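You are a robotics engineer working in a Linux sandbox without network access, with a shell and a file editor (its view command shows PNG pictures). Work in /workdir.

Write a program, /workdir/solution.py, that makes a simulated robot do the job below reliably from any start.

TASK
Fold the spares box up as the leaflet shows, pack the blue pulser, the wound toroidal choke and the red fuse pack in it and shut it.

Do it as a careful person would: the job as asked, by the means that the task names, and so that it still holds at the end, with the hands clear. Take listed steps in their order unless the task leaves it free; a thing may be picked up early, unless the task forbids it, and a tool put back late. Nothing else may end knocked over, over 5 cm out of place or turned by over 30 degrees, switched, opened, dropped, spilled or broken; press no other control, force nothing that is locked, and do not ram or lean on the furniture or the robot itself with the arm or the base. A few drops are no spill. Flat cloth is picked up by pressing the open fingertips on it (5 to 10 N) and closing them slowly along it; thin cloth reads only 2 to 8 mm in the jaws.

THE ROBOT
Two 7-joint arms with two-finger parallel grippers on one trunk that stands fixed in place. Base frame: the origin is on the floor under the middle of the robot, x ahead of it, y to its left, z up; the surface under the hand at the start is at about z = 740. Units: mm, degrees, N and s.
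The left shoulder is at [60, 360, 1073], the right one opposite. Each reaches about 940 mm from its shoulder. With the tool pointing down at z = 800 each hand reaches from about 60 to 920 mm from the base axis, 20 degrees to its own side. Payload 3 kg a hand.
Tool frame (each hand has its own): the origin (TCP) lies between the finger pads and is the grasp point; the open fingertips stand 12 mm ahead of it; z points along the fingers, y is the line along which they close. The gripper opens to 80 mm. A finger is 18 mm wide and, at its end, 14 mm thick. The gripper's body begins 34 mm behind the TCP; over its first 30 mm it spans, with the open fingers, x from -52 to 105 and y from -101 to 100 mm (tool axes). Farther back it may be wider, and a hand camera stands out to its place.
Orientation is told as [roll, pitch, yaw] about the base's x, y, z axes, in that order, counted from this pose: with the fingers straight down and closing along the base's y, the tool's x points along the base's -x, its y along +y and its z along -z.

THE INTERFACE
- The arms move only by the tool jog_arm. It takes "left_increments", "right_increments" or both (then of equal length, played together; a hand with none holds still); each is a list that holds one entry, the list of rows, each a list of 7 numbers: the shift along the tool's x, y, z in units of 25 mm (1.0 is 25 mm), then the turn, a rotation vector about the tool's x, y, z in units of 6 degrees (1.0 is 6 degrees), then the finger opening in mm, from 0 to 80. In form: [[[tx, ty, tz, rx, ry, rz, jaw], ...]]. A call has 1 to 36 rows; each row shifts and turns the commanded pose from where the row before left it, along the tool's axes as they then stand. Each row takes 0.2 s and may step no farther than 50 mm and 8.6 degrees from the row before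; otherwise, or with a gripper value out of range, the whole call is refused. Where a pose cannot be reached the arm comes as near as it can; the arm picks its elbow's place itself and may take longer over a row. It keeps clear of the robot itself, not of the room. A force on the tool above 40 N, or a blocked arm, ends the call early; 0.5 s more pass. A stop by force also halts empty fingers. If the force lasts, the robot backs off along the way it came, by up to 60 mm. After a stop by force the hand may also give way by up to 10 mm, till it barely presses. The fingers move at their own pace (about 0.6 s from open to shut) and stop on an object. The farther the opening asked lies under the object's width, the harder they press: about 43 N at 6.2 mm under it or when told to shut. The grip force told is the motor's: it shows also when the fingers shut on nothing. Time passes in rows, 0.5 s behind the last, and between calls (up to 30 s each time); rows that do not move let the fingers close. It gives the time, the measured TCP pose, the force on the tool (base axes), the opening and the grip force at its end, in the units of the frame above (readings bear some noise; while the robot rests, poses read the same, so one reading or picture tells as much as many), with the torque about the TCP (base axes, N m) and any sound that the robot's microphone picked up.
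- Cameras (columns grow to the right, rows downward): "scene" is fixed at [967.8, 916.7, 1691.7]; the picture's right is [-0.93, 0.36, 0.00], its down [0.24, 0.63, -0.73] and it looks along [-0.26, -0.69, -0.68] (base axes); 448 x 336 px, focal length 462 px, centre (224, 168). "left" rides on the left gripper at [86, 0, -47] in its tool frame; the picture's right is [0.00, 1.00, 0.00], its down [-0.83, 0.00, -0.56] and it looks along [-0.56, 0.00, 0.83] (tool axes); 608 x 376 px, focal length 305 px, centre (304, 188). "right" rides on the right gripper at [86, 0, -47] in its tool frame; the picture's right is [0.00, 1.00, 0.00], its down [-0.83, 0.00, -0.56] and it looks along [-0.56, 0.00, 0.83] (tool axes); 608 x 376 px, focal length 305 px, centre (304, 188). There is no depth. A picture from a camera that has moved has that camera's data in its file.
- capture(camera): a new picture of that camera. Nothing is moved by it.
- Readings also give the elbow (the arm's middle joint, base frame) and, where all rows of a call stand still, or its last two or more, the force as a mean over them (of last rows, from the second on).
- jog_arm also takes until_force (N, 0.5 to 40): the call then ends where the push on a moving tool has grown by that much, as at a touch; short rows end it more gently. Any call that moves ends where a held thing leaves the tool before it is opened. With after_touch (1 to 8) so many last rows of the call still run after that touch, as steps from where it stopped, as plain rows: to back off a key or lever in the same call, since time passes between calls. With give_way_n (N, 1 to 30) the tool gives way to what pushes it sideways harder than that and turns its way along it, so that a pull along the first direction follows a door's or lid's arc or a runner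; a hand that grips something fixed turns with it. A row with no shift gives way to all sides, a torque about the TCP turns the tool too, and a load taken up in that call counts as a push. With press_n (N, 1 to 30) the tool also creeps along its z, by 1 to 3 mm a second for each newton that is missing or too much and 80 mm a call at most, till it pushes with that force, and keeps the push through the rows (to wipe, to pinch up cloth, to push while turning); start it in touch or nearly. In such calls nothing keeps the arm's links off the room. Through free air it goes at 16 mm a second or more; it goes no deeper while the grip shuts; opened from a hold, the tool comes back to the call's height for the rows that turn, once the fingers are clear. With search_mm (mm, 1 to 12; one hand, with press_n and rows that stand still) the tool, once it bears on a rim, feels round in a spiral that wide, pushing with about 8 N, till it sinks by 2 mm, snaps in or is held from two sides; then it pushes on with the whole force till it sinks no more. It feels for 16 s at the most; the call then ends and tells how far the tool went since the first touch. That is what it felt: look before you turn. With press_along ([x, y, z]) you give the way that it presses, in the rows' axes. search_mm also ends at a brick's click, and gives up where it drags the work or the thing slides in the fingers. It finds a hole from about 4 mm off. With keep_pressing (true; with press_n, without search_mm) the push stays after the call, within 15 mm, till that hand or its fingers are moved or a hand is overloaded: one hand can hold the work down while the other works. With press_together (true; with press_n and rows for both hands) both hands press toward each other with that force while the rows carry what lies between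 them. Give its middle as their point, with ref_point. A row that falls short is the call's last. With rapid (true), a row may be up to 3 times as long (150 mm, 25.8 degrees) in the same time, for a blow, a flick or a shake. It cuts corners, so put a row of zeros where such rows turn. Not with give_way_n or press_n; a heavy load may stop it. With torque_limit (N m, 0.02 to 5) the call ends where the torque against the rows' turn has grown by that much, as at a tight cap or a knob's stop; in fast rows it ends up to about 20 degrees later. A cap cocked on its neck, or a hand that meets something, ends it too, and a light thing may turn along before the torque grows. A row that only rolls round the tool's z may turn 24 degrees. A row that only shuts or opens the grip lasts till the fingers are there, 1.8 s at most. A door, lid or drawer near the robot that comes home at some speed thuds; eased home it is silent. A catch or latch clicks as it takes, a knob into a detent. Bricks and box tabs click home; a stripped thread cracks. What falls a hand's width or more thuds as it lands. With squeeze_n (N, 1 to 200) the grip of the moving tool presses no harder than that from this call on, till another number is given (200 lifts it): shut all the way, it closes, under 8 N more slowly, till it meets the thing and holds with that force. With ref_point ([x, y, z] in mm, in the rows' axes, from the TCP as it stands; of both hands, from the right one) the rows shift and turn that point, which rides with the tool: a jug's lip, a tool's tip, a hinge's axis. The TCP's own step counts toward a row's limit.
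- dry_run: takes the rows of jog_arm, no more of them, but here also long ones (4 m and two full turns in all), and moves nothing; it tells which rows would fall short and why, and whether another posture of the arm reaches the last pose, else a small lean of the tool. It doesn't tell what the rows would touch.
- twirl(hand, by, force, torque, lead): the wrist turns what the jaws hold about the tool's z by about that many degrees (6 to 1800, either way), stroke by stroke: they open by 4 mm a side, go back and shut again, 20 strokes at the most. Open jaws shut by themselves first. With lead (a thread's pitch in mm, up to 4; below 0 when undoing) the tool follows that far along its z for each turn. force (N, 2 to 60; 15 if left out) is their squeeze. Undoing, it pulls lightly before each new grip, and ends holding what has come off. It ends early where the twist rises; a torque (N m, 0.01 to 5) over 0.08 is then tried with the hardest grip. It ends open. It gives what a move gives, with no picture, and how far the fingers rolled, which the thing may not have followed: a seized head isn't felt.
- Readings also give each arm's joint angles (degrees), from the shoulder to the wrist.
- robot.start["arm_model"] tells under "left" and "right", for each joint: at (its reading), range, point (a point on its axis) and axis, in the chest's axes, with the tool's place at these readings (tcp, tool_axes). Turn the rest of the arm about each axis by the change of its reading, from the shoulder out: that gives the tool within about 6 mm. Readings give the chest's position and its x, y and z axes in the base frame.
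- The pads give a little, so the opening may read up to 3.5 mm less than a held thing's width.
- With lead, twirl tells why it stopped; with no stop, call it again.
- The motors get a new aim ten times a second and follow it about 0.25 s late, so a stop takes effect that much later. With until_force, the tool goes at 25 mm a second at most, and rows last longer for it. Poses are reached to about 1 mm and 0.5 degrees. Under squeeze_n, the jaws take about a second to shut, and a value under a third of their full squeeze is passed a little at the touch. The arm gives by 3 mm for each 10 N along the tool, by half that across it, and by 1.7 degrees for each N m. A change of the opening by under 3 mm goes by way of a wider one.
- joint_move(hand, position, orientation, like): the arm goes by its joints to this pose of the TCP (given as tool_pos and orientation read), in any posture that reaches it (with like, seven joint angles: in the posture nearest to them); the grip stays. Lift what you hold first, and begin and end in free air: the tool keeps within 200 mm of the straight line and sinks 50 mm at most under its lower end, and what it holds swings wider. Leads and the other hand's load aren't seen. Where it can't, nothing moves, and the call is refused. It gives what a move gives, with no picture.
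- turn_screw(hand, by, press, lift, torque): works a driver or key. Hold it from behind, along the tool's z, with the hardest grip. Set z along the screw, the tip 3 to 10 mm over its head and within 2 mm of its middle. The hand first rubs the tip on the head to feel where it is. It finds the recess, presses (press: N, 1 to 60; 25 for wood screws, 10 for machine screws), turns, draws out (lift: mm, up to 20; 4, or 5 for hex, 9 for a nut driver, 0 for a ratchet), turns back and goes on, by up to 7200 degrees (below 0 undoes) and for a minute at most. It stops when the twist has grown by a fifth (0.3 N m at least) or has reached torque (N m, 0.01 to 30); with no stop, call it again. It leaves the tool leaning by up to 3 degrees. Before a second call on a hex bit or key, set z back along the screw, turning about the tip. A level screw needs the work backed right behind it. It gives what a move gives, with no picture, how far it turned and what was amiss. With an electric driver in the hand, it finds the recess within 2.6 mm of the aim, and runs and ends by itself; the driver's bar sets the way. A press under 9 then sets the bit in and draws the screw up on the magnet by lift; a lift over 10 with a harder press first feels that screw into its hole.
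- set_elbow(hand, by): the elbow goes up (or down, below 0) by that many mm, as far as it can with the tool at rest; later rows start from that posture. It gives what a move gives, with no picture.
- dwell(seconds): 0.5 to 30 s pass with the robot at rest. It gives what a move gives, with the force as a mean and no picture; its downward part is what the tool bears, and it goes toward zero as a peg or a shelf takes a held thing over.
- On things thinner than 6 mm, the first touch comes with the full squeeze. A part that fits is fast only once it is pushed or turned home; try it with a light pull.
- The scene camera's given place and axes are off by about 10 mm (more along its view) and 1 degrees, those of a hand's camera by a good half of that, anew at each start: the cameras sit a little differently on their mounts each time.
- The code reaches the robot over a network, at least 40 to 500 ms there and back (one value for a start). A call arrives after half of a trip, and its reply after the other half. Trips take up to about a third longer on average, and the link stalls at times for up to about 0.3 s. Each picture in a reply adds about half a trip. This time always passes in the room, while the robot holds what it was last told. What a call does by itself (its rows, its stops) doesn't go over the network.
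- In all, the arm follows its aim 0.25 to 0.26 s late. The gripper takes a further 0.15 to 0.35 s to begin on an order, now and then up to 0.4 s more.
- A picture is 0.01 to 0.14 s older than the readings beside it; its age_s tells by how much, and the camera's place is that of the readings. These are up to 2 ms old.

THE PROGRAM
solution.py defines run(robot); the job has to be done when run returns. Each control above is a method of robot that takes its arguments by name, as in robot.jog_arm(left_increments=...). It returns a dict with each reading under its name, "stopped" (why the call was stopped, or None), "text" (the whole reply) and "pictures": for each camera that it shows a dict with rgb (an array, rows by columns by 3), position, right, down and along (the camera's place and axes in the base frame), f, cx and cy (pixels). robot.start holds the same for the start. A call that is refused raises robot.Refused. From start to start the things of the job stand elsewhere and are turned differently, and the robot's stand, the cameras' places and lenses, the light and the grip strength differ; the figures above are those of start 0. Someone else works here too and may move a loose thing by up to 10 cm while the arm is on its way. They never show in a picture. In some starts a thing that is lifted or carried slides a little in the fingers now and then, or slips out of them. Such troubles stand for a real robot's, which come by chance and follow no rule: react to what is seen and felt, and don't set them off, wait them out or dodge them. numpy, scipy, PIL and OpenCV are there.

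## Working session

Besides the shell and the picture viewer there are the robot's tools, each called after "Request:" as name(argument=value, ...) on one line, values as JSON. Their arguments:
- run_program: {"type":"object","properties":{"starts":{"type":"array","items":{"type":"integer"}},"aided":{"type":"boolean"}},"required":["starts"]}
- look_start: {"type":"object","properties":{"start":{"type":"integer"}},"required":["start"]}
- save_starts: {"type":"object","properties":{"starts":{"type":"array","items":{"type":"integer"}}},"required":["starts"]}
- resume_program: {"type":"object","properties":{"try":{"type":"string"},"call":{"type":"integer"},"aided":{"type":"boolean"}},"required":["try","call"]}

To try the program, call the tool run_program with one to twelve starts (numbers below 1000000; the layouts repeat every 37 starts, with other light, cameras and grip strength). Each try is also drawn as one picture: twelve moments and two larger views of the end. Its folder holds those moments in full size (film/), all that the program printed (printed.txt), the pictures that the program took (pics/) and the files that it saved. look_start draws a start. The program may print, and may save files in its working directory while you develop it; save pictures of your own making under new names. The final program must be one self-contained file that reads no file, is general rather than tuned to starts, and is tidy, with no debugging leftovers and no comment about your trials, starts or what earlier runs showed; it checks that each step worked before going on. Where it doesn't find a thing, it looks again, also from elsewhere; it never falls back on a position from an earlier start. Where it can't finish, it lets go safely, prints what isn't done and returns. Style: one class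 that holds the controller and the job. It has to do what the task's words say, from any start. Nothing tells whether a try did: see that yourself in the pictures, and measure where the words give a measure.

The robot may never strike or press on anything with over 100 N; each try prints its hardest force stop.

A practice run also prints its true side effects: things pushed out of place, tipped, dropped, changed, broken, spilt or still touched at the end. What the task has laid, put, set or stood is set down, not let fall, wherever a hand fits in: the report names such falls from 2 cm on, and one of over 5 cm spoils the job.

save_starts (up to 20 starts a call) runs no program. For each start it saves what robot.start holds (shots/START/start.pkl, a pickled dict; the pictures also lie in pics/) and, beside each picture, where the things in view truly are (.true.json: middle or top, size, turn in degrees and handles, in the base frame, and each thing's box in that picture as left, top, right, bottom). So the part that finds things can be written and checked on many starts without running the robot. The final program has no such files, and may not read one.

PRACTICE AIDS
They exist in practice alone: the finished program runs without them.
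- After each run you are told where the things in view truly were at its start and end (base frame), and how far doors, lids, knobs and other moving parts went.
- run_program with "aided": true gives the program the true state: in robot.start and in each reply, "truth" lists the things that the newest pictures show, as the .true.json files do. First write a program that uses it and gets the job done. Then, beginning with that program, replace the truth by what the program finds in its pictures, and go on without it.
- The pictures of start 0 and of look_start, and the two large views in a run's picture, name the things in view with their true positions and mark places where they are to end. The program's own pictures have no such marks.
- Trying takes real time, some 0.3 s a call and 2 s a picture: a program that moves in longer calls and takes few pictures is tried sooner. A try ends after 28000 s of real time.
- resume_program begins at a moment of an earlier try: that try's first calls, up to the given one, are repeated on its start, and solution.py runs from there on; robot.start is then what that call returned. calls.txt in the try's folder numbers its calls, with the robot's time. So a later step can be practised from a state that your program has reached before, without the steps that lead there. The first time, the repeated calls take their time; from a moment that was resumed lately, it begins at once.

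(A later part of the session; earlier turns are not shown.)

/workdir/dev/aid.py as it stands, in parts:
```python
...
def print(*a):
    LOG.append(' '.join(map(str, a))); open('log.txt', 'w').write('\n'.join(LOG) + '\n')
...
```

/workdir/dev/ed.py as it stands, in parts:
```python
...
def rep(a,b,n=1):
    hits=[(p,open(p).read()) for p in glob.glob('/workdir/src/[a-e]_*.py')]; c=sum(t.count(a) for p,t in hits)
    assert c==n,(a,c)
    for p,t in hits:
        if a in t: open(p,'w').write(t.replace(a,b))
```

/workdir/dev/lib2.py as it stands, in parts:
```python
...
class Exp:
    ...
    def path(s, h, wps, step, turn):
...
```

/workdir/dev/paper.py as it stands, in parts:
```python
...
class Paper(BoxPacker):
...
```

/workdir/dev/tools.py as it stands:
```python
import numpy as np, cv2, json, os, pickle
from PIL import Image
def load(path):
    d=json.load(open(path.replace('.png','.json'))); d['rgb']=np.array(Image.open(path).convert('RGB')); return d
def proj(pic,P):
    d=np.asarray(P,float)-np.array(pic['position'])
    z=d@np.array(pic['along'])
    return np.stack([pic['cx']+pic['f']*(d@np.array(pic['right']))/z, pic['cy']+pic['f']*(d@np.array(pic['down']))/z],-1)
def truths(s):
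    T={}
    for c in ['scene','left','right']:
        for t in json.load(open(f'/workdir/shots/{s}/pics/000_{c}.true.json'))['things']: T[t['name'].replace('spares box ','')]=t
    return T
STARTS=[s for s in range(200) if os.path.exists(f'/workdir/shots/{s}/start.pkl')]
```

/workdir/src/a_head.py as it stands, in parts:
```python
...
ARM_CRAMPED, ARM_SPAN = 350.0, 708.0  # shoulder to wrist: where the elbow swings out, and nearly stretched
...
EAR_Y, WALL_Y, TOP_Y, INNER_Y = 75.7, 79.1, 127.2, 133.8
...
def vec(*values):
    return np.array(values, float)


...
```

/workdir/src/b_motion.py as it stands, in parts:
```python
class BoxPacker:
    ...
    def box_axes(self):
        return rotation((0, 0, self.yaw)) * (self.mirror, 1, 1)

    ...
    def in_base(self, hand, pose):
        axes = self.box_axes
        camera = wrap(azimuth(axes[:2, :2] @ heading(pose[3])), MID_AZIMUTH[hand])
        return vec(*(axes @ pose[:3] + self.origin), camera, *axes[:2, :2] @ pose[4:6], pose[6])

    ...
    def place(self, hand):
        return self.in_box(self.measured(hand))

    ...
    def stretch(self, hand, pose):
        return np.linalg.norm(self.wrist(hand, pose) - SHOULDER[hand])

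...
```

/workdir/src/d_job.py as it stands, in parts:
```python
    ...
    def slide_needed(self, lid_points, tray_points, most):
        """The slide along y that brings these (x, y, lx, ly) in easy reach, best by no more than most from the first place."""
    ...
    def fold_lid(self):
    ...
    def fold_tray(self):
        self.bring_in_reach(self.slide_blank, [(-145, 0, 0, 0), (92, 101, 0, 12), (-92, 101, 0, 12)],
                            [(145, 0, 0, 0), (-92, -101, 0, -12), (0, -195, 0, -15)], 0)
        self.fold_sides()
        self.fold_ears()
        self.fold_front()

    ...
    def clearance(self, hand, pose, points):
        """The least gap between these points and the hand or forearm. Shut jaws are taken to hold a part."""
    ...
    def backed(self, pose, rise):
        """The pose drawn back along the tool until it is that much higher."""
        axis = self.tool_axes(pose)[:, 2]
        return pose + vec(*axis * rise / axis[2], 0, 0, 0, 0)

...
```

```bash
cd /workdir && cat dev/P dev/ALL; cat dev/aid.py; cat dev/paper.py; time dev/PP
```

```text
#!/bin/bash
cd /workdir; export OMP_NUM_THREADS=1 OPENBLAS_NUM_THREADS=1
python3 dev/paper.py "$1" 0,1,2,3,4,5,6,8,9,10,11,12,13,14,15,16,17,18 > /tmp/p1 2>&1 &
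python3 dev/paper.py "$1" 19,20,21,22,23,24,25,26,27,28,29,30,31,32,33,34,35,36,44 > /tmp/p2 2>&1; wait; cat /tmp/p1 /tmp/p2
s.look_over(),s.fold_tray(),s.fold_lid(),s.pack(),setattr(s,"stage","shut"),s.shut_lid()

LOG = []
def print(*a):
    LOG.append(' '.join(map(str, a))); open('log.txt', 'w').write('\n'.join(LOG) + '\n')
import pickle, sys, traceback
np.set_printoptions(precision=1, suppress=True, linewidth=200)
SHORT = {'left side': 'LS', 'right side': 'RS', 'left front ear': 'LF', 'right front ear': 'RF', 'left back ear': 'LB', 'right back ear': 'RB', 'front wall': 'FW', 'wall top': 'WT', 'inner wall': 'IW', 'back wall': 'BW', 'lid': 'LID', 'left wing': 'LW', 'right wing': 'RW', 'flap': 'FL'}
class Spy:
    def __init__(s, robot): s.r = robot; s.start = robot.start; s.Refused = robot.Refused; s.n = 0; s.T = {}; s.note(robot.start); s.pics = []
    def note(s, res):
        s.T.update({t['name'].replace('spares box ', '').replace('lid ', ''): t for t in res.get('truth', [])})
    def __getattr__(s, k):
        def f(**kw):
            try: res = getattr(s.r, k)(**kw)
            except s.Refused as e: print('refused', k, kw.get('hand'), np.round(kw.get('like', 0)), e); raise
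            s.n += 1; s.note(res)
            if k in ('joint_move', 'set_elbow'):
                extra = [l[:150] for l in res['text'].split('\n') if not l.startswith(('time_s', 'left', 'right', 'chest', 'stops so', 'hardest'))]
                print(f"#{s.n} {k} {kw['hand']} {np.round(res[kw['hand'] + '_joint angles'])}", *('// ' + e for e in extra))
            if k == 'capture': s.pics.append((s.n, kw['camera']))
            return res
        return f
class Logged(BoxPacker):
    def __init__(s, robot):
        super().__init__(Spy(robot)); s.seen = {}; s.tipped = False; s.records = []
    def true_angles(s):
        sw = lambda k: k if s.mirror > 0 else k.replace('left', '#').replace('right', 'left').replace('#', 'right')
        return {k: s.robot.T[sw(k)]['now'] for k in SHORT if sw(k) in s.robot.T}
    def true_pose(s):
        T = s.robot.T; b = T.get('spares box')
        if not b: return None
        C = vec(*b['centre'][:2], TABLE); y = rotation((0, 0, b['yaw']))[:, 1]
        return C - y * WALL_Y * (1 - cos(b['tilt'])), b['yaw'], b['tilt']
    def state(s):
        now = {}; p = s.true_pose()
        if p: now['box'] = f"{(s.box_axes.T @ (p[0] - s.origin))[:2].round().astype(int)}{wrap(p[1] - s.yaw):.0f}t{p[2]:.0f}"
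        now.update({SHORT[k]: f"{v:.0f}".replace('-0', '0') for k, v in s.true_angles().items()})
        for h, sg in zip(HANDS, (1, -1)):
            u = s.reading[h + '_tool_pos'] - SHOULDER[h]; n = unit(np.cross((0, 0, sg), u)); now['e' + h[0]] = str(round((s.reading[h + '_elbow'] - SHOULDER[h]) @ n / 20))
            now['flip' + h[0]] = str(9 * int(abs(s.reading[h + '_joint angles'][2]) > 80))
        ch = {k: v for k, v in now.items() if (v != s.seen.get(k) if k == 'box' else abs(float(v) - float(s.seen.get(k, 0))) > 1)}
        s.seen.update(ch); return ' '.join(f'{k}={v}' for k, v in ch.items())
    def jog(s, tracks, **o):
        moved = [h for h in tracks if abs(np.array(tracks[h]) - s.aim[h]).max() > 1e-6] or list(tracks)
        text = super().jog(tracks, **o); L = s.reading; tracks = moved
        st = [f.name for f in traceback.extract_stack() if f.name not in ('jog', 'move', 'go', '<lambda>', '<genexpr>')]
        extra = [l[:32] if 'passed its limit' in l else l[:200] for l in text.split('\n') if not l.startswith(('time_s', 'left_', 'right_', 'chest', 'left joints', 'right joints', 'stops so', 'hardest press'))]
        t = f"#{s.robot.n} {st[-1]} t{L['time_s']:.0f}"
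        for h in tracks: t += f" {'A' if h == s.lid_hand else 'B'}{s.place(h)[:3]} F{s.force(h).round().astype(int)} w{L[h + '_width']:.0f}"
        print(t, '|', s.state(), *('// ' + e for e in extra)); s.dump()
        if 'blocked' in text or 'out of reach' in text: print(*(f"{h} q{np.round(L[h + '_joint angles'])} e{np.round(L[h + '_elbow'])}" for h in HANDS))
        return text
    def dump(s):
        keep = {k: v for k, v in s.__dict__.items() if k not in ('robot', 'reading', 'records', 'seen', 'views', 'jog', 'go')}
        s.records.append(pickle.dumps(dict(n=s.robot.n, state=keep, T=s.robot.T, pics=list(s.robot.pics), true=s.true_angles(), meas={h: s.measured(h) for h in HANDS}, q={h: s.reading[h + '_joint angles'] for h in HANDS})))
        pickle.dump(s.records, open('records.pkl', 'wb'))
    def errs(s):
        p = s.true_pose(); tr = s.true_angles()
        return f"err{vec(*(s.origin - p[0])[:2], wrap(s.yaw - p[1]))} " + ' '.join(f'{SHORT[k]}{s.angle[k]:.0f}/{v:.0f}' for k, v in tr.items() if abs(s.angle[k] - v) > (16 if 'front ear' in k and v > 88 else 8) and k not in FRONT[1:]) + (f" slope{s.front_slope():.0f}/{sum(tr.get(k, 0) for k in FRONT):.0f}" if abs(s.front_slope() - sum(tr.get(k, 0) for k in FRONT) - 4) > 13 else '')
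    def fit_box(s, views, expected, *a):
        q = super().fit_box(views, expected, *a); e = s.errs(); bad = q < .7 or '/' in e or np.linalg.norm(s.origin - s.true_pose()[0]) > 3
        print(f"#{s.robot.n} fit {'// ' * bool(bad)}q{q:.2f} {e}"); s.dump(); return q
    def find_part(s, part, views, least):
        f = super().find_part(part, views, least)
        if f or least < .8:
            t = s.robot.T[part]; c, y, z = s.parts.get(part, (vec(0, 0, 0), 0, 0)); e = vec(*(c - t['centre'])[:2], wrap(4 * (y - t['yaw'])) / 4)
            print(f"#{s.robot.n} part {'// ' * bool(not f or abs(e[:2]).max() > 6 or abs(e[2]) > 12 or z != PARTS[part])}{part.split()[-1]} {f} {e} {z if z != PARTS[part] else ''} least{least}")
        return f
    def find_all(s):
        super().find_all(); print('yaw', round(s.yaw), s.origin, s.lid_hand, s.mirror, s.errs()); s.dump()
    def survey(s, e): super().survey(e); s.dump()
    def locate(s, *a): super().locate(*a); s.dump()
class Aided(Logged):
    def survey(s, panels=()):
        for h in HANDS + ('scene',) * (s.free_z > 150): s.robot.capture(camera=h)
        s.origin, s.yaw, _ = s.true_pose(); s.angle.update(s.true_angles()); s.true_parts(); s.dump()
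    def true_parts(s):
        T = s.robot.T; s.parts = {k: (vec(*T[k]['centre'][:2], TABLE), T[k]['yaw'], PARTS[k]) for k in PARTS if k in T}; s.leaflet = None
        if 'leaflet' in T: s.leaflet = (LEAFLET - (0, 96.5, 0)) @ rotation((0, 0, T['leaflet']['yaw'])).T + (*T['leaflet']['centre'][:2], TABLE)
    def locate(s, part, hand):
        s.robot.capture(camera=hand); s.true_parts(); s.dump()
    def find_all(s):
        s.origin, s.yaw, _ = s.true_pose(); s.first_origin = s.origin
        s.share_work()
        print('yaw', s.yaw, s.origin, s.lid_hand, s.mirror); s.dump()
        s.look_over(); s.true_parts(); s.dump()
    def look(s, h): s.robot.capture(camera=h)
"""Paper run: follows the job on every layout without the simulator; reports arm gaps and stretch per stage."""
import sys,glob; sys.path.insert(0,'/workdir/dev')
from tools import *
exec(''.join(open(f).read() for f in sorted(glob.glob('/workdir/src/[a-d]_*.py'))))
U=lambda v:v/np.linalg.norm(v)
def armpts(s,h,pose):
    up=-s.tool_axes(pose)[:,2]; tip=pose[:3]; S=SHOULDER[h]
    T=tip+222*up; d=S-T; W=T+88*U(d-up*(d@up)); v=W-S; L=np.linalg.norm(v); v=v/L
    a=(L*L+327**2-393**2)/(2*L); E=S+a*v+np.sqrt(max(0,327**2-a*a))*U(np.array([0,0,1])-v*v[2])
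    k=[E,W,T+30*up,tip+170*up]
    n=43*U(np.cross(T-W,-up)); assert n@np.cross([0,0,1],v)>0
    return np.concatenate([np.linspace(u,w,12) for u,w in zip(k,k[1:])]+[np.linspace(W+.2*(T-W),W+.4*(E-W),12)+n])
NOM={'raising the first side':{'left side':40},'folding the second side':{'right side':82},'folding the first side':{'left side':82},
 'lifting the inner wall':{'inner wall':67},'raising the front wall':{'front wall':41},'locking the inner wall':{'front wall':90,'wall top':80,'inner wall':100,'left side':90,'right side':90},'folding the back wall':{'back wall':39}}
NAMES=['left side','right side','left front ear','right front ear','left back ear','right back ear','front wall','wall top','inner wall','back wall','lid','left wing','right wing','flap']
class Paper(BoxPacker):
    def __init__(s,n):
        class Rb: start=pickle.load(open(f'/workdir/shots/{n}/start.pkl','rb'))
        super().__init__(Rb); s.T=truths(n); b=s.T['spares box']; s.origin=vec(*b['centre'][:2],740); s.yaw=b['yaw']; s.first_origin=s.origin
        s.share_work() if hasattr(s,'share_work') else s.share(); s.track=[]; s.stage='start'; s.k=0
        T=s.T; s.parts = {k: (vec(*T[k]['centre'][:2], TABLE), T[k]['yaw'], PARTS[k]) for k in PARTS}; s.reading=dict(s.reading,left_width=45,right_width=45); s.notes=[]
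        s.leaflet=pickle.load(open(f'/tmp/leaf_{n}.pkl','rb'))
        if 'leaflet' in T: s.leaflet = (LEAFLET - (0, 96.5, 0)) @ rotation((0, 0, T['leaflet']['yaw'])).T + (*T['leaflet']['centre'][:2], TABLE)
        s.true_leaflet=L=s.leaflet; f=L[:2].mean(0); s.leaflet=f+1.02*(L-f)-6*U(np.cross([0,0,1],L[1]-L[0]))
    def locate(s,*a): pass
    def look(s,*a): pass
    def travel(s,h,*w): s.go(h,*w)
    def untwist(s,h): pass
    def transfer(s,part,x,y,az,f):
        c,h,p=s.plan_grasp(part,s.angle['back wall']); s.reading[h+'_width']=p[6]-22; c2,w=s.plan_carry(part,s.angle['back wall'],h,p,x,y,az)
        s.notes.append(f"{part[0]}{h[0].upper()}{np.hypot(*p[4:6]):.0f}/{c:.0f}+{c2:.0f}"+(f"z{w[0][2]-740:.0f}" if w[0][2]>840 else '')+'*'*(f==0))
        super().transfer(part,x,y,az,f); c,_,z=s.parts[part]; s.parts[part]=c,s.aim[h][3],z
    def share(s):
        n = vec(-s.origin[1], s.origin[0], 0); ax = s.box_axes
        if ax[:, 1] @ n < 0: s.lid_hand, s.tray_hand = 'right', 'left'
        s.mirror = -1 if (ax[:, 0] @ n > 0) == (s.lid_hand == 'left') else 1
    def jog(s,tracks,**o):
        for i in range(max(map(len,tracks.values()))):
            for h,p in tracks.items(): s.aim[h]=p[i].copy()
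            s.track.append((s.stage,{h:s.aim[h].copy() for h in HANDS},s.origin.copy(),dict(s.angle)))
        return 'click'
    def measured(s,h): return s.aim[h].copy() if hasattr(s,'track') else super().measured(h)
    def force(s,h): return vec(0,0,25)
    def skim_table(s,*a): pass
    def bear_on(s,hand,w,away,depth,push): s.go(hand,w(depth)); return depth
    def survey(s,*a,**k): pass
    def step(s,what,done,action,panels=(),tries=1):
        if done(): return
        panels=list(panels or ())
        s.stage=(''.join(w[0] for w in panels[0].split()).upper()+(what[:2] if 'wall' in what or 'side' in what else '') if panels else what[:4]+what.split()[2][0]); action(); s.rise()
        s.angle.update(NOM.get(what,{p:{'ear':85,'wing':96,'flap':58}.get(p.split()[-1],0) for p in panels}))

# hand boxes in (tool x, tool y, height above tip)
BOX={'body':((-27,27),(-100,100),(46,115)),'block':((-52,-27),(-25,25),(62,99)),'cam':((27,105),(-23,23),(52,100)),'neck':((-45,45),(-45,45),(115,200))}
def surf(b):
    g=np.stack(np.meshgrid(*[np.linspace(lo,hi,int((hi-lo)/12)+2) for lo,hi in b]),-1).reshape(-1,3); B=np.array(b)
    return g[((g==B[:,0])|(g==B[:,1])).any(1)]
PTS=np.concatenate([surf(b) for b in BOX.values()])
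def handpts(s,p): return (PTS*[1,1,-1])@s.tool_axes(p).T+p[:3]
def boxd(q,b):
    B=np.array(b,float); d=np.abs(q-B.mean(1))-(B[:,1]-B[:,0])/2
    return (np.linalg.norm(np.maximum(d,0),axis=1)+np.minimum(d.max(1),0)).min()
def handd(s,p,pts):
    q=((pts-p[:3])@s.tool_axes(p))*[1,1,-1]; return min(boxd(q,b) for b in BOX.values())
def cardpts(s,o,ang):
    F=s.panel_frames(ang); out=[]
    for k,(_,_,_,ol) in PANELS.items():
        e=np.concatenate([np.linspace(a,b,int(np.linalg.norm(a-b)/10)+2) for a,b in zip(ol,np.roll(ol,1,0))]); out.append(e@F[k][0].T+F[k][1])
    return np.concatenate(out)-s.origin+o
def leafpts(s):
    if s.leaflet is None: return None
    return np.concatenate([np.linspace(a,b,30) for a,b in np.linspace(s.true_leaflet[:2],s.true_leaflet[:1:-1],24)])
    u,v=np.meshgrid(np.linspace(-1,1,30),np.linspace(-1,1,41)); L=np.stack([u*t['size'][0]/2,v*t['size'][1]/2,(1-abs(v))*t['size'][2]],-1).reshape(-1,3)
    return L@rotation((0,0,t['yaw'])).T+[*t['centre'][:2],740]
if __name__=='__main__':
  np.set_printoptions(precision=0,suppress=True,linewidth=200)
  for n in ([int(a) for a in sys.argv[2].split(',')] if len(sys.argv)>2 else [n for n in STARTS if n<37 or n==44]):
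    s=Paper(n); eval(sys.argv[1]); res={}; LF=leafpts(s); last=None
    for st,P,o,ang in s.track:
        for h in HANDS: P[h][2]=max(P[h][2],743.2+9*sin(np.hypot(*P[h][4:6]))) if P[h][2]<740.5 else P[h][2]
        a,b=(armpts(s,h,P[h]) for h in HANDS); key=(tuple(o),tuple(ang.values()))
        if key!=last: CP=cardpts(s,o,ang); last=key
        m={'a':np.linalg.norm(a[:,None]-b,axis=2).min()-130,'R':714-max(s.stretch(h,P[h]) for h in HANDS),
           'h':min(handd(s,P[h],handpts(s,P[s.other(h)])) for h in HANDS)-10,'c':min(handd(s,P[h],CP) for h in HANDS)-3 if st not in('FWlo','shut') else 9,
           'f':min(np.linalg.norm(q[:24,None]-(CP if LF is None else np.r_[CP,LF]),axis=2).min() for q in (a,b))-70 if st!='shut' else 9,
           'L':min(handd(s,P[h],LF) for h in HANDS)-25 if LF is not None else 9}
        for k,v in m.items():
            if v<res.get((st,k),(0,))[0]: res[st,k]=(v,P,o)
    print(n,int(s.yaw),int(s.box_axes[:,1]@(s.origin-s.first_origin)),' '.join(f"{st}:{k}{v[0]:.0f}" for (st,k),v in res.items() if v[0]<-1),'|',*s.notes)
    if len(sys.argv)>3:
        for k,v in res.items(): s.origin=v[2]; k[1] in sys.argv[3] and v[0]<-4 and print('  ',k,round(v[0]),s.in_box(v[1][s.lid_hand]),s.in_box(v[1][s.tray_hand]))
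0 -38 -114 | bL20/23+3* 
1 -91 -124 LFE:a-13 FWra:a-2 F:R-2 | wR30/18+2 
2 -43 -24 | bL20/22+2* 
3 -59 -50 fetcw:L-2 packb:c-3 | bL40/39+3* wR10/19+1* bR0/32+1 
4 -90 -95 packr:L-16 | rR10/27+6
5 -66 0 | 
6 -58 -5 | bL30/29+3* 
8 -43 -4 | bL40/40+3* 
9 -36 -79 | bL30/29+3* 
10 -86 -24 | wR0/1+19z130 
11 -19 -140 | bL20/22+6 
12 -55 -45 | bL10/28+3* 
13 -77 -20 packb:L-24 | bR20/30+4 
14 -71 -4 | 
15 -110 -75 F:a-7 | 
16 -69 -29 | bR30/29+3 
17 -24 -25 | bL40/46+6 
18 -48 -155 | 
19 -102 -170 LFE:a-22 F:R-6 | bR30/20+6 rL0/63+1
20 -112 5 F:a-4 LW:L-6 packw:L-19 | bR0/2+2* 
21 -72 -29 | 
22 -65 10 | rL0/47+2
23 -70 -40 start:L-6 | wR20/25+6 
24 -62 -145 | 
25 -80 -109 | rL0/65+1
26 -80 -39 | bR0/3+10 
27 84 149 | 
28 -75 -75 | rR10/32+5
29 -15 -175 LSfo:a-1 BWfo:L-26 packr:c-4 shut:L-24 | bL20/23+4* rR0/41+3
30 -77 -30 | bL20/22+2* 
31 -66 10 | 
32 -16 -75 LSfo:a-4 | wL0/9+2* 
33 -67 14 | 
34 -32 -70 | 
35 68 -55 | 
36 -45 -85 | bL40/39+3* 
44 -102 -20 F:a-7 | bR30/20+2* 
real	3m32.672s
user	6m32.675s
sys	0m17.925s
```

```bash
cd /workdir && cat > dev/sl.py <<'E'
import sys; sys.argv=sys.argv[:1]+['x']+sys.argv[1:]
exec(open('/workdir/dev/paper.py').read().replace("__name__=='__main__'","False"))
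class Q(Paper):
    def jog(s,tracks,**o):
        for h,p in tracks.items(): s.aim[h]=p[-1].copy()
        return 'click'
    def bring_in_reach(s,slide,*needs):
        d=s.slide_needed(*needs)
        def st(sl): return [round(s.stretch(h,s.in_base(h,vec(x,y+sl,0,0,lx,ly,0)))) for h,P in ((s.lid_hand,needs[0]),(s.tray_hand,needs[1])) for x,y,lx,ly in P]
        s.out.append(f"{d:.0f}({min(st(0))}-{max(st(0))}>{min(st(d))}-{max(st(d))})")
        if abs(d)>=18: s.origin=s.origin+s.box_axes[:,1]*d
    def fold_sides(s): pass
    def fold_ears(s): pass
    def fold_front(s): pass
    def fold_panel(s,*a): pass
for n in [n for n in STARTS if n<37 or n==44]:
    s=Q(n); s.out=[]; s.fold_tray(); s.fold_lid()
    L=(s.true_leaflet[:2]-s.origin)@s.box_axes
    print(n,int(s.yaw),*s.out,'total',int(s.box_axes[:,1]@(s.origin-s.first_origin)),L[:,:2].round().astype(int).tolist())
E
OMP_NUM_THREADS=1 python3 dev/sl.py
```

```text
0 -38 0(406-685>406-685) -155(501-851>423-706) 40(320-589>351-609) total -114 [[303, 318], [296, -102]]
1 -91 0(397-687>397-687) -90(497-790>438-705) -35(350-736>337-704) total -125 [[315, 378], [315, -42]]
2 -43 0(246-577>246-577) -70(365-764>319-695) 45(313-494>351-526) total -25 [[288, 349], [303, -70]]
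3 -59 0(372-662>372-662) -75(526-780>454-706) 25(329-666>351-685) total -50 [[190, 414], [292, 7]]
4 -90 0(334-674>334-674) -70(433-758>386-694) -25(298-727>289-704) total -95 [[297, 321], [268, -98]]
5 -66 0(291-651>291-651) -70(433-676>369-615) 70(258-653>311-706) total 0 [[407, 174], [243, -213]]
6 -58 0(330-648>330-648) -70(482-740>416-671) 65(296-644>351-692) total -4 [[250, 333], [366, -70]]
8 -43 0(324-637>324-637) -70(460-755>408-688) 65(299-592>353-630) total -4 [[294, 261], [280, -158]]
9 -36 0(377-656>377-656) -125(459-821>406-704) 45(318-563>354-586) total -79 [[292, 255], [219, -158]]
10 -86 0(337-617>337-617) -70(430-694>385-631) 45(302-664>320-704) total -25 [[329, 265], [300, -154]]
11 -19 0(397-688>397-688) -140(404-819>398-705) 0(379-511>379-511) total -140 [[370, 304], [206, -83]]
12 -55 0(365-636>365-636) -75(507-782>452-708) 30(328-633>353-656) total -45 [[252, 310], [368, -94]]
13 -77 0(315-634>315-634) -70(435-687>380-628) 50(277-663>308-705) total -20 [[331, 259], [236, -151]]
14 -71 0(274-649>274-649) -70(407-674>346-619) 65(240-656>286-707) total -5 [[422, 258], [231, -116]]
15 -110 0(346-691>346-691) -70(489-734>426-676) -10(306-712>299-704) total -70 [[-200, 475], [-323, 73]]
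16 -69 0(254-684>254-684) -70(392-693>329-641) 40(226-679>254-708) total -30 [[312, 134], [189, -268]]
17 -24 0(325-602>325-602) -70(338-750>326-688) 45(320-462>350-478) total -24 [[394, 303], [285, -103]]
18 -48 0(383-708>383-708) -190(535-895>397-707) 35(321-574>352-599) total -155 [[297, 521], [333, 103]]
19 -102 -25(331-728>323-707) -110(397-808>341-705) -35(288-737>287-704) total -170 [[236, 446], [373, 49]]
20 -112 0(313-631>313-631) -70(450-681>389-613) 75(275-644>332-704) total 4 [[-156, 405], [-271, 1]]
21 -72 0(309-655>309-655) -70(443-694>382-636) 40(271-672>299-705) total -30 [[327, 151], [262, -264]]
22 -65 0(243-572>243-572) -70(370-598>310-530) 80(213-561>266-619) total 9 [[385, 145], [200, -233]]
23 -70 0(303-669>303-669) -70(443-700>380-644) 30(267-681>289-704) total -39 [[422, 268], [265, -122]]
24 -62 0(417-678>417-678) -140(587-844>470-706) 5(347-652>351-657) total -140 [[196, 571], [312, 167]]
25 -80 -5(308-711>305-708) -70(437-764>379-705) -40(270-741>245-708) total -109 [[299, 267], [198, -141]]
26 -80 0(335-641>335-641) -70(450-706>397-645) 30(296-679>313-705) total -40 [[302, 164], [288, -256]]
27 84 180(448-854>293-704) -180(192-572>297-706) 150(321-835>229-707) total 150 [[301, -454], [322, -34]]
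28 -75 0(326-681>326-681) -70(459-730>399-671) 0(286-707>286-707) total -70 [[350, 244], [220, -155]]
29 -15 -15(400-715>404-705) -170(398-839>403-707) 0(403-503>403-503) total -170 [[326, 186], [98, -166]]
30 -77 0(337-639>337-639) -70(459-699>404-638) 40(297-673>323-707) total -30 [[49, 542], [240, 168]]
31 -66 0(228-588>228-588) -70(352-586>293-536) 80(200-573>251-630) total 10 [[341, 196], [218, -206]]
32 -16 0(371-627>371-627) -70(362-747>369-691) 0(372-474>372-474) total -70 [[367, 198], [164, -169]]
33 -67 0(240-566>240-566) -70(361-581>303-521) 80(210-557>259-616) total 9 [[411, 305], [260, -87]]
34 -32 0(371-644>371-644) -100(441-798>410-707) 30(332-559>353-572) total -69 [[323, 202], [228, -208]]
35 68 0(399-681>399-681) -70(283-548>340-598) 15(360-718>348-705) total -69 [[131, -193], [315, 184]]
36 -45 0(379-651>379-651) -125(499-830>424-708) 40(316-596>350-622) total -85 [[320, 275], [342, -145]]
44 -102 0(282-643>282-643) -70(400-687>345-629) 50(246-664>276-705) total -20 [[-186, 471], [-287, 63]]
```

```bash
cd /workdir && cat > /tmp/sl2.py <<'E'
import sys; sys.argv=sys.argv[:1]+['x']+sys.argv[1:]
exec(open('/workdir/dev/paper.py').read().replace("__name__=='__main__'","False"))
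for n in (29,18,11,0):
  s=Paper(n)
  print(n,s.origin,s.lid_hand,s.mirror,s.yaw)
  for sl in (0,-140,-170):
    print(sl,[round(s.stretch(h,s.in_base(h,vec(x,y+sl,0,0,lx,ly,0)))) for h,P in ((s.lid_hand,[(-134, 200, 0, 0), (-15, 332, -14, 0)]),(s.tray_hand,[(134, 200, 0, -12), (47, 192, 16, 0), (0, -EAR_Y, 0, 0)])) for x,y,lx,ly in P])
E
OMP_NUM_THREADS=1 python3 /tmp/sl2.py; git -C /workdir log 2>/dev/null | head; ls runs | tail -30; ls runs/081*/ | head -30
```

```text
29 [605.  80. 740.] left 1 -15.0
0 [398, 501, 827, 839, 564]
-140 [398, 469, 721, 729, 467]
-170 [403, 467, 700, 707, 448]
18 [608. 199. 740.] left 1 -48.0
0 [535, 682, 863, 895, 629]
-140 [430, 573, 726, 757, 492]
-170 [410, 551, 697, 727, 463]
11 [593.  61. 740.] left 1 -19.0
0 [404, 510, 806, 819, 540]
-140 [398, 474, 696, 705, 437]
-170 [402, 471, 673, 682, 418]
0 [618.  92. 740.] left 1 -38.0
0 [501, 637, 828, 851, 568]
-140 [435, 557, 699, 720, 437]
-170 [425, 543, 672, 692, 409]
072_start32
073_start19
074_start0
074_start13
074_start18
074_start32
075_start18
076_start18
077_start18
078_start13
078_start18
078_start25
078_start32
079_start32
080_start13
081_start11
081_start13
081_start17
081_start20
081_start22
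081_start25
081_start32
081_start35
082_start35
083_start22
084_start32
085_start17
086_start17
087_start17
088_start17
runs/081_start11/:
calls.txt
film
film.png
log.txt
pics
printed.txt
records.pkl
solution.py

runs/081_start13/:
calls.txt
film
film.png
log.txt
pics
printed.txt
records.pkl
solution.py

runs/081_start17/:
calls.txt
film
film.png
log.txt
pics
printed.txt
records.pkl
solution.py
```

```bash
cd /workdir && cat dev/ed.py && python3 - <<'E'
import sys; sys.path.insert(0,'dev')
from ed import rep
rep('''        """The slide along y that brings these (x, y, lx, ly) in easy reach, best by no more than most from the first place."""
        slid = self.box_axes[:, 1] @ (self.origin - self.first_origin)

        def drawbacks(slide):
            stretches = [self.stretch(hand, self.in_base(hand, vec(x, y + slide, 0, 0, lx, ly, 0)))
                         for hand, points in ((self.lid_hand, lid_points), (self.tray_hand, tray_points))
                         for x, y, lx, ly in points]
            astray = max(most, slid + slide) - min(0, slide) / 2
            return max(ARM_SPAN, *stretches), astray, -min(ARM_CRAMPED, *stretches), abs(slide)
''','''        """The slide along y that brings these (x, y, lx, ly) in easy reach, best no farther than most from the first place."""
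        slid, obstacles = self.box_axes[:, 1] @ (self.origin - self.first_origin), self.obstacles()

        def drawbacks(slide):
            poses = [(hand, self.in_base(hand, vec(x, y + slide, 0, az, lx, ly, 30)))
                     for hand, az, points in ((self.lid_hand, 90, lid_points), (self.tray_hand, -90, tray_points))
                     for x, y, lx, ly in points]
            stretches = [self.stretch(hand, pose) for hand, pose in poses]
            room = min(self.clearance(hand, self.backed(pose, 30), obstacles) for hand, pose in poses)
            astray = max(most, slid + slide) - min(0, slide) / 2
            return max(ARM_SPAN, *stretches), astray, -min(12, room), -min(ARM_CRAMPED, *stretches), abs(slide)
''')
E
time OMP_NUM_THREADS=1 python3 dev/sl.py
```

```text
import glob
def rep(a,b,n=1):
    hits=[(p,open(p).read()) for p in glob.glob('/workdir/src/[a-e]_*.py')]; c=sum(t.count(a) for p,t in hits)
    assert c==n,(a,c)
    for p,t in hits:
        if a in t: open(p,'w').write(t.replace(a,b))
0 -38 0(406-685>406-685) -155(501-851>423-706) 40(320-589>351-609) total -114 [[303, 318], [296, -102]]
1 -91 0(397-687>397-687) -90(497-790>438-705) -35(350-736>337-704) total -125 [[315, 378], [315, -42]]
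2 -43 0(246-577>246-577) -70(365-764>319-695) 45(313-494>351-526) total -25 [[288, 349], [303, -70]]
3 -59 0(372-662>372-662) -75(526-780>454-706) 25(329-666>351-685) total -50 [[190, 414], [292, 7]]
4 -90 0(334-674>334-674) -70(433-758>386-694) -25(298-727>289-704) total -95 [[297, 321], [268, -98]]
5 -66 0(291-651>291-651) -70(433-676>369-615) 70(258-653>311-706) total 0 [[407, 174], [243, -213]]
6 -58 0(330-648>330-648) -70(482-740>416-671) 65(296-644>351-692) total -4 [[250, 333], [366, -70]]
8 -43 0(324-637>324-637) -70(460-755>408-688) 65(299-592>353-630) total -4 [[294, 261], [280, -158]]
9 -36 0(377-656>377-656) -125(459-821>406-704) 45(318-563>354-586) total -79 [[292, 255], [219, -158]]
10 -86 0(337-617>337-617) -70(430-694>385-631) 45(302-664>320-704) total -25 [[329, 265], [300, -154]]
11 -19 0(397-688>397-688) -140(404-819>398-705) 0(379-511>379-511) total -140 [[370, 304], [206, -83]]
12 -55 0(365-636>365-636) -75(507-782>452-708) 30(328-633>353-656) total -45 [[252, 310], [368, -94]]
13 -77 0(315-634>315-634) -70(435-687>380-628) 50(277-663>308-705) total -20 [[331, 259], [236, -151]]
14 -71 0(274-649>274-649) -70(407-674>346-619) 65(240-656>286-707) total -5 [[422, 258], [231, -116]]
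15 -110 0(346-691>346-691) -70(489-734>426-676) -10(306-712>299-704) total -70 [[-200, 475], [-323, 73]]
16 -69 0(254-684>254-684) -70(392-693>329-641) 40(226-679>254-708) total -30 [[312, 134], [189, -268]]
17 -24 0(325-602>325-602) -70(338-750>326-688) 45(320-462>350-478) total -24 [[394, 303], [285, -103]]
18 -48 0(383-708>383-708) -190(535-895>397-707) 35(321-574>352-599) total -155 [[297, 521], [333, 103]]
19 -102 -25(331-728>323-707) -110(397-808>341-705) -35(288-737>287-704) total -170 [[236, 446], [373, 49]]
20 -112 0(313-631>313-631) -70(450-681>389-613) 75(275-644>332-704) total 4 [[-156, 405], [-271, 1]]
21 -72 0(309-655>309-655) -70(443-694>382-636) 40(271-672>299-705) total -30 [[327, 151], [262, -264]]
22 -65 0(243-572>243-572) -70(370-598>310-530) 80(213-561>266-619) total 9 [[385, 145], [200, -233]]
23 -70 0(303-669>303-669) -70(443-700>380-644) 30(267-681>289-704) total -39 [[422, 268], [265, -122]]
24 -62 0(417-678>417-678) -140(587-844>470-706) 5(347-652>351-657) total -140 [[196, 571], [312, 167]]
25 -80 -5(308-711>305-708) -70(437-764>379-705) -40(270-741>245-708) total -109 [[299, 267], [198, -141]]
26 -80 0(335-641>335-641) -70(450-706>397-645) 30(296-679>313-705) total -40 [[302, 164], [288, -256]]
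27 84 180(448-854>293-704) -180(192-572>297-706) 150(321-835>229-707) total 150 [[301, -454], [322, -34]]
28 -75 0(326-681>326-681) -70(459-730>399-671) 0(286-707>286-707) total -70 [[350, 244], [220, -155]]
29 -15 -15(400-715>404-705) -170(398-839>403-707) 55(403-503>425-510) total -115 [[326, 131], [98, -221]]
30 -77 0(337-639>337-639) -70(459-699>404-638) 40(297-673>323-707) total -30 [[49, 542], [240, 168]]
31 -66 0(228-588>228-588) -70(352-586>293-536) 80(200-573>251-630) total 10 [[341, 196], [218, -206]]
32 -16 0(371-627>371-627) -70(362-747>369-691) 5(372-474>374-475) total -70 [[367, 198], [164, -169]]
33 -67 0(240-566>240-566) -70(361-581>303-521) 80(210-557>259-616) total 9 [[411, 305], [260, -87]]
34 -32 0(371-644>371-644) -100(441-798>410-707) 30(332-559>353-572) total -69 [[323, 202], [228, -208]]
35 68 0(399-681>399-681) -70(283-548>340-598) 15(360-718>348-705) total -69 [[131, -193], [315, 184]]
36 -45 0(379-651>379-651) -125(499-830>424-708) 40(316-596>350-622) total -85 [[320, 275], [342, -145]]
44 -102 0(282-643>282-643) -70(400-687>345-629) 50(246-664>276-705) total -20 [[-186, 471], [-287, 63]]
real	0m23.889s
user	0m22.290s
sys	0m0.071s
```

```bash
cd /workdir && OMP_NUM_THREADS=1 python3 dev/paper.py "$(cat dev/ALL)" 29 && dev/mk 's.run()' Logged
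```

```text
29 -15 -115 LSfo:a-1 RW:c-1 BWfo:L-2 packb:L-1 packw:L-10 packr:c-1 shut:L-4 shut:h-6 | bL20/23+4* bR10/8+2 wR0/9+2 rR10/7+1
```

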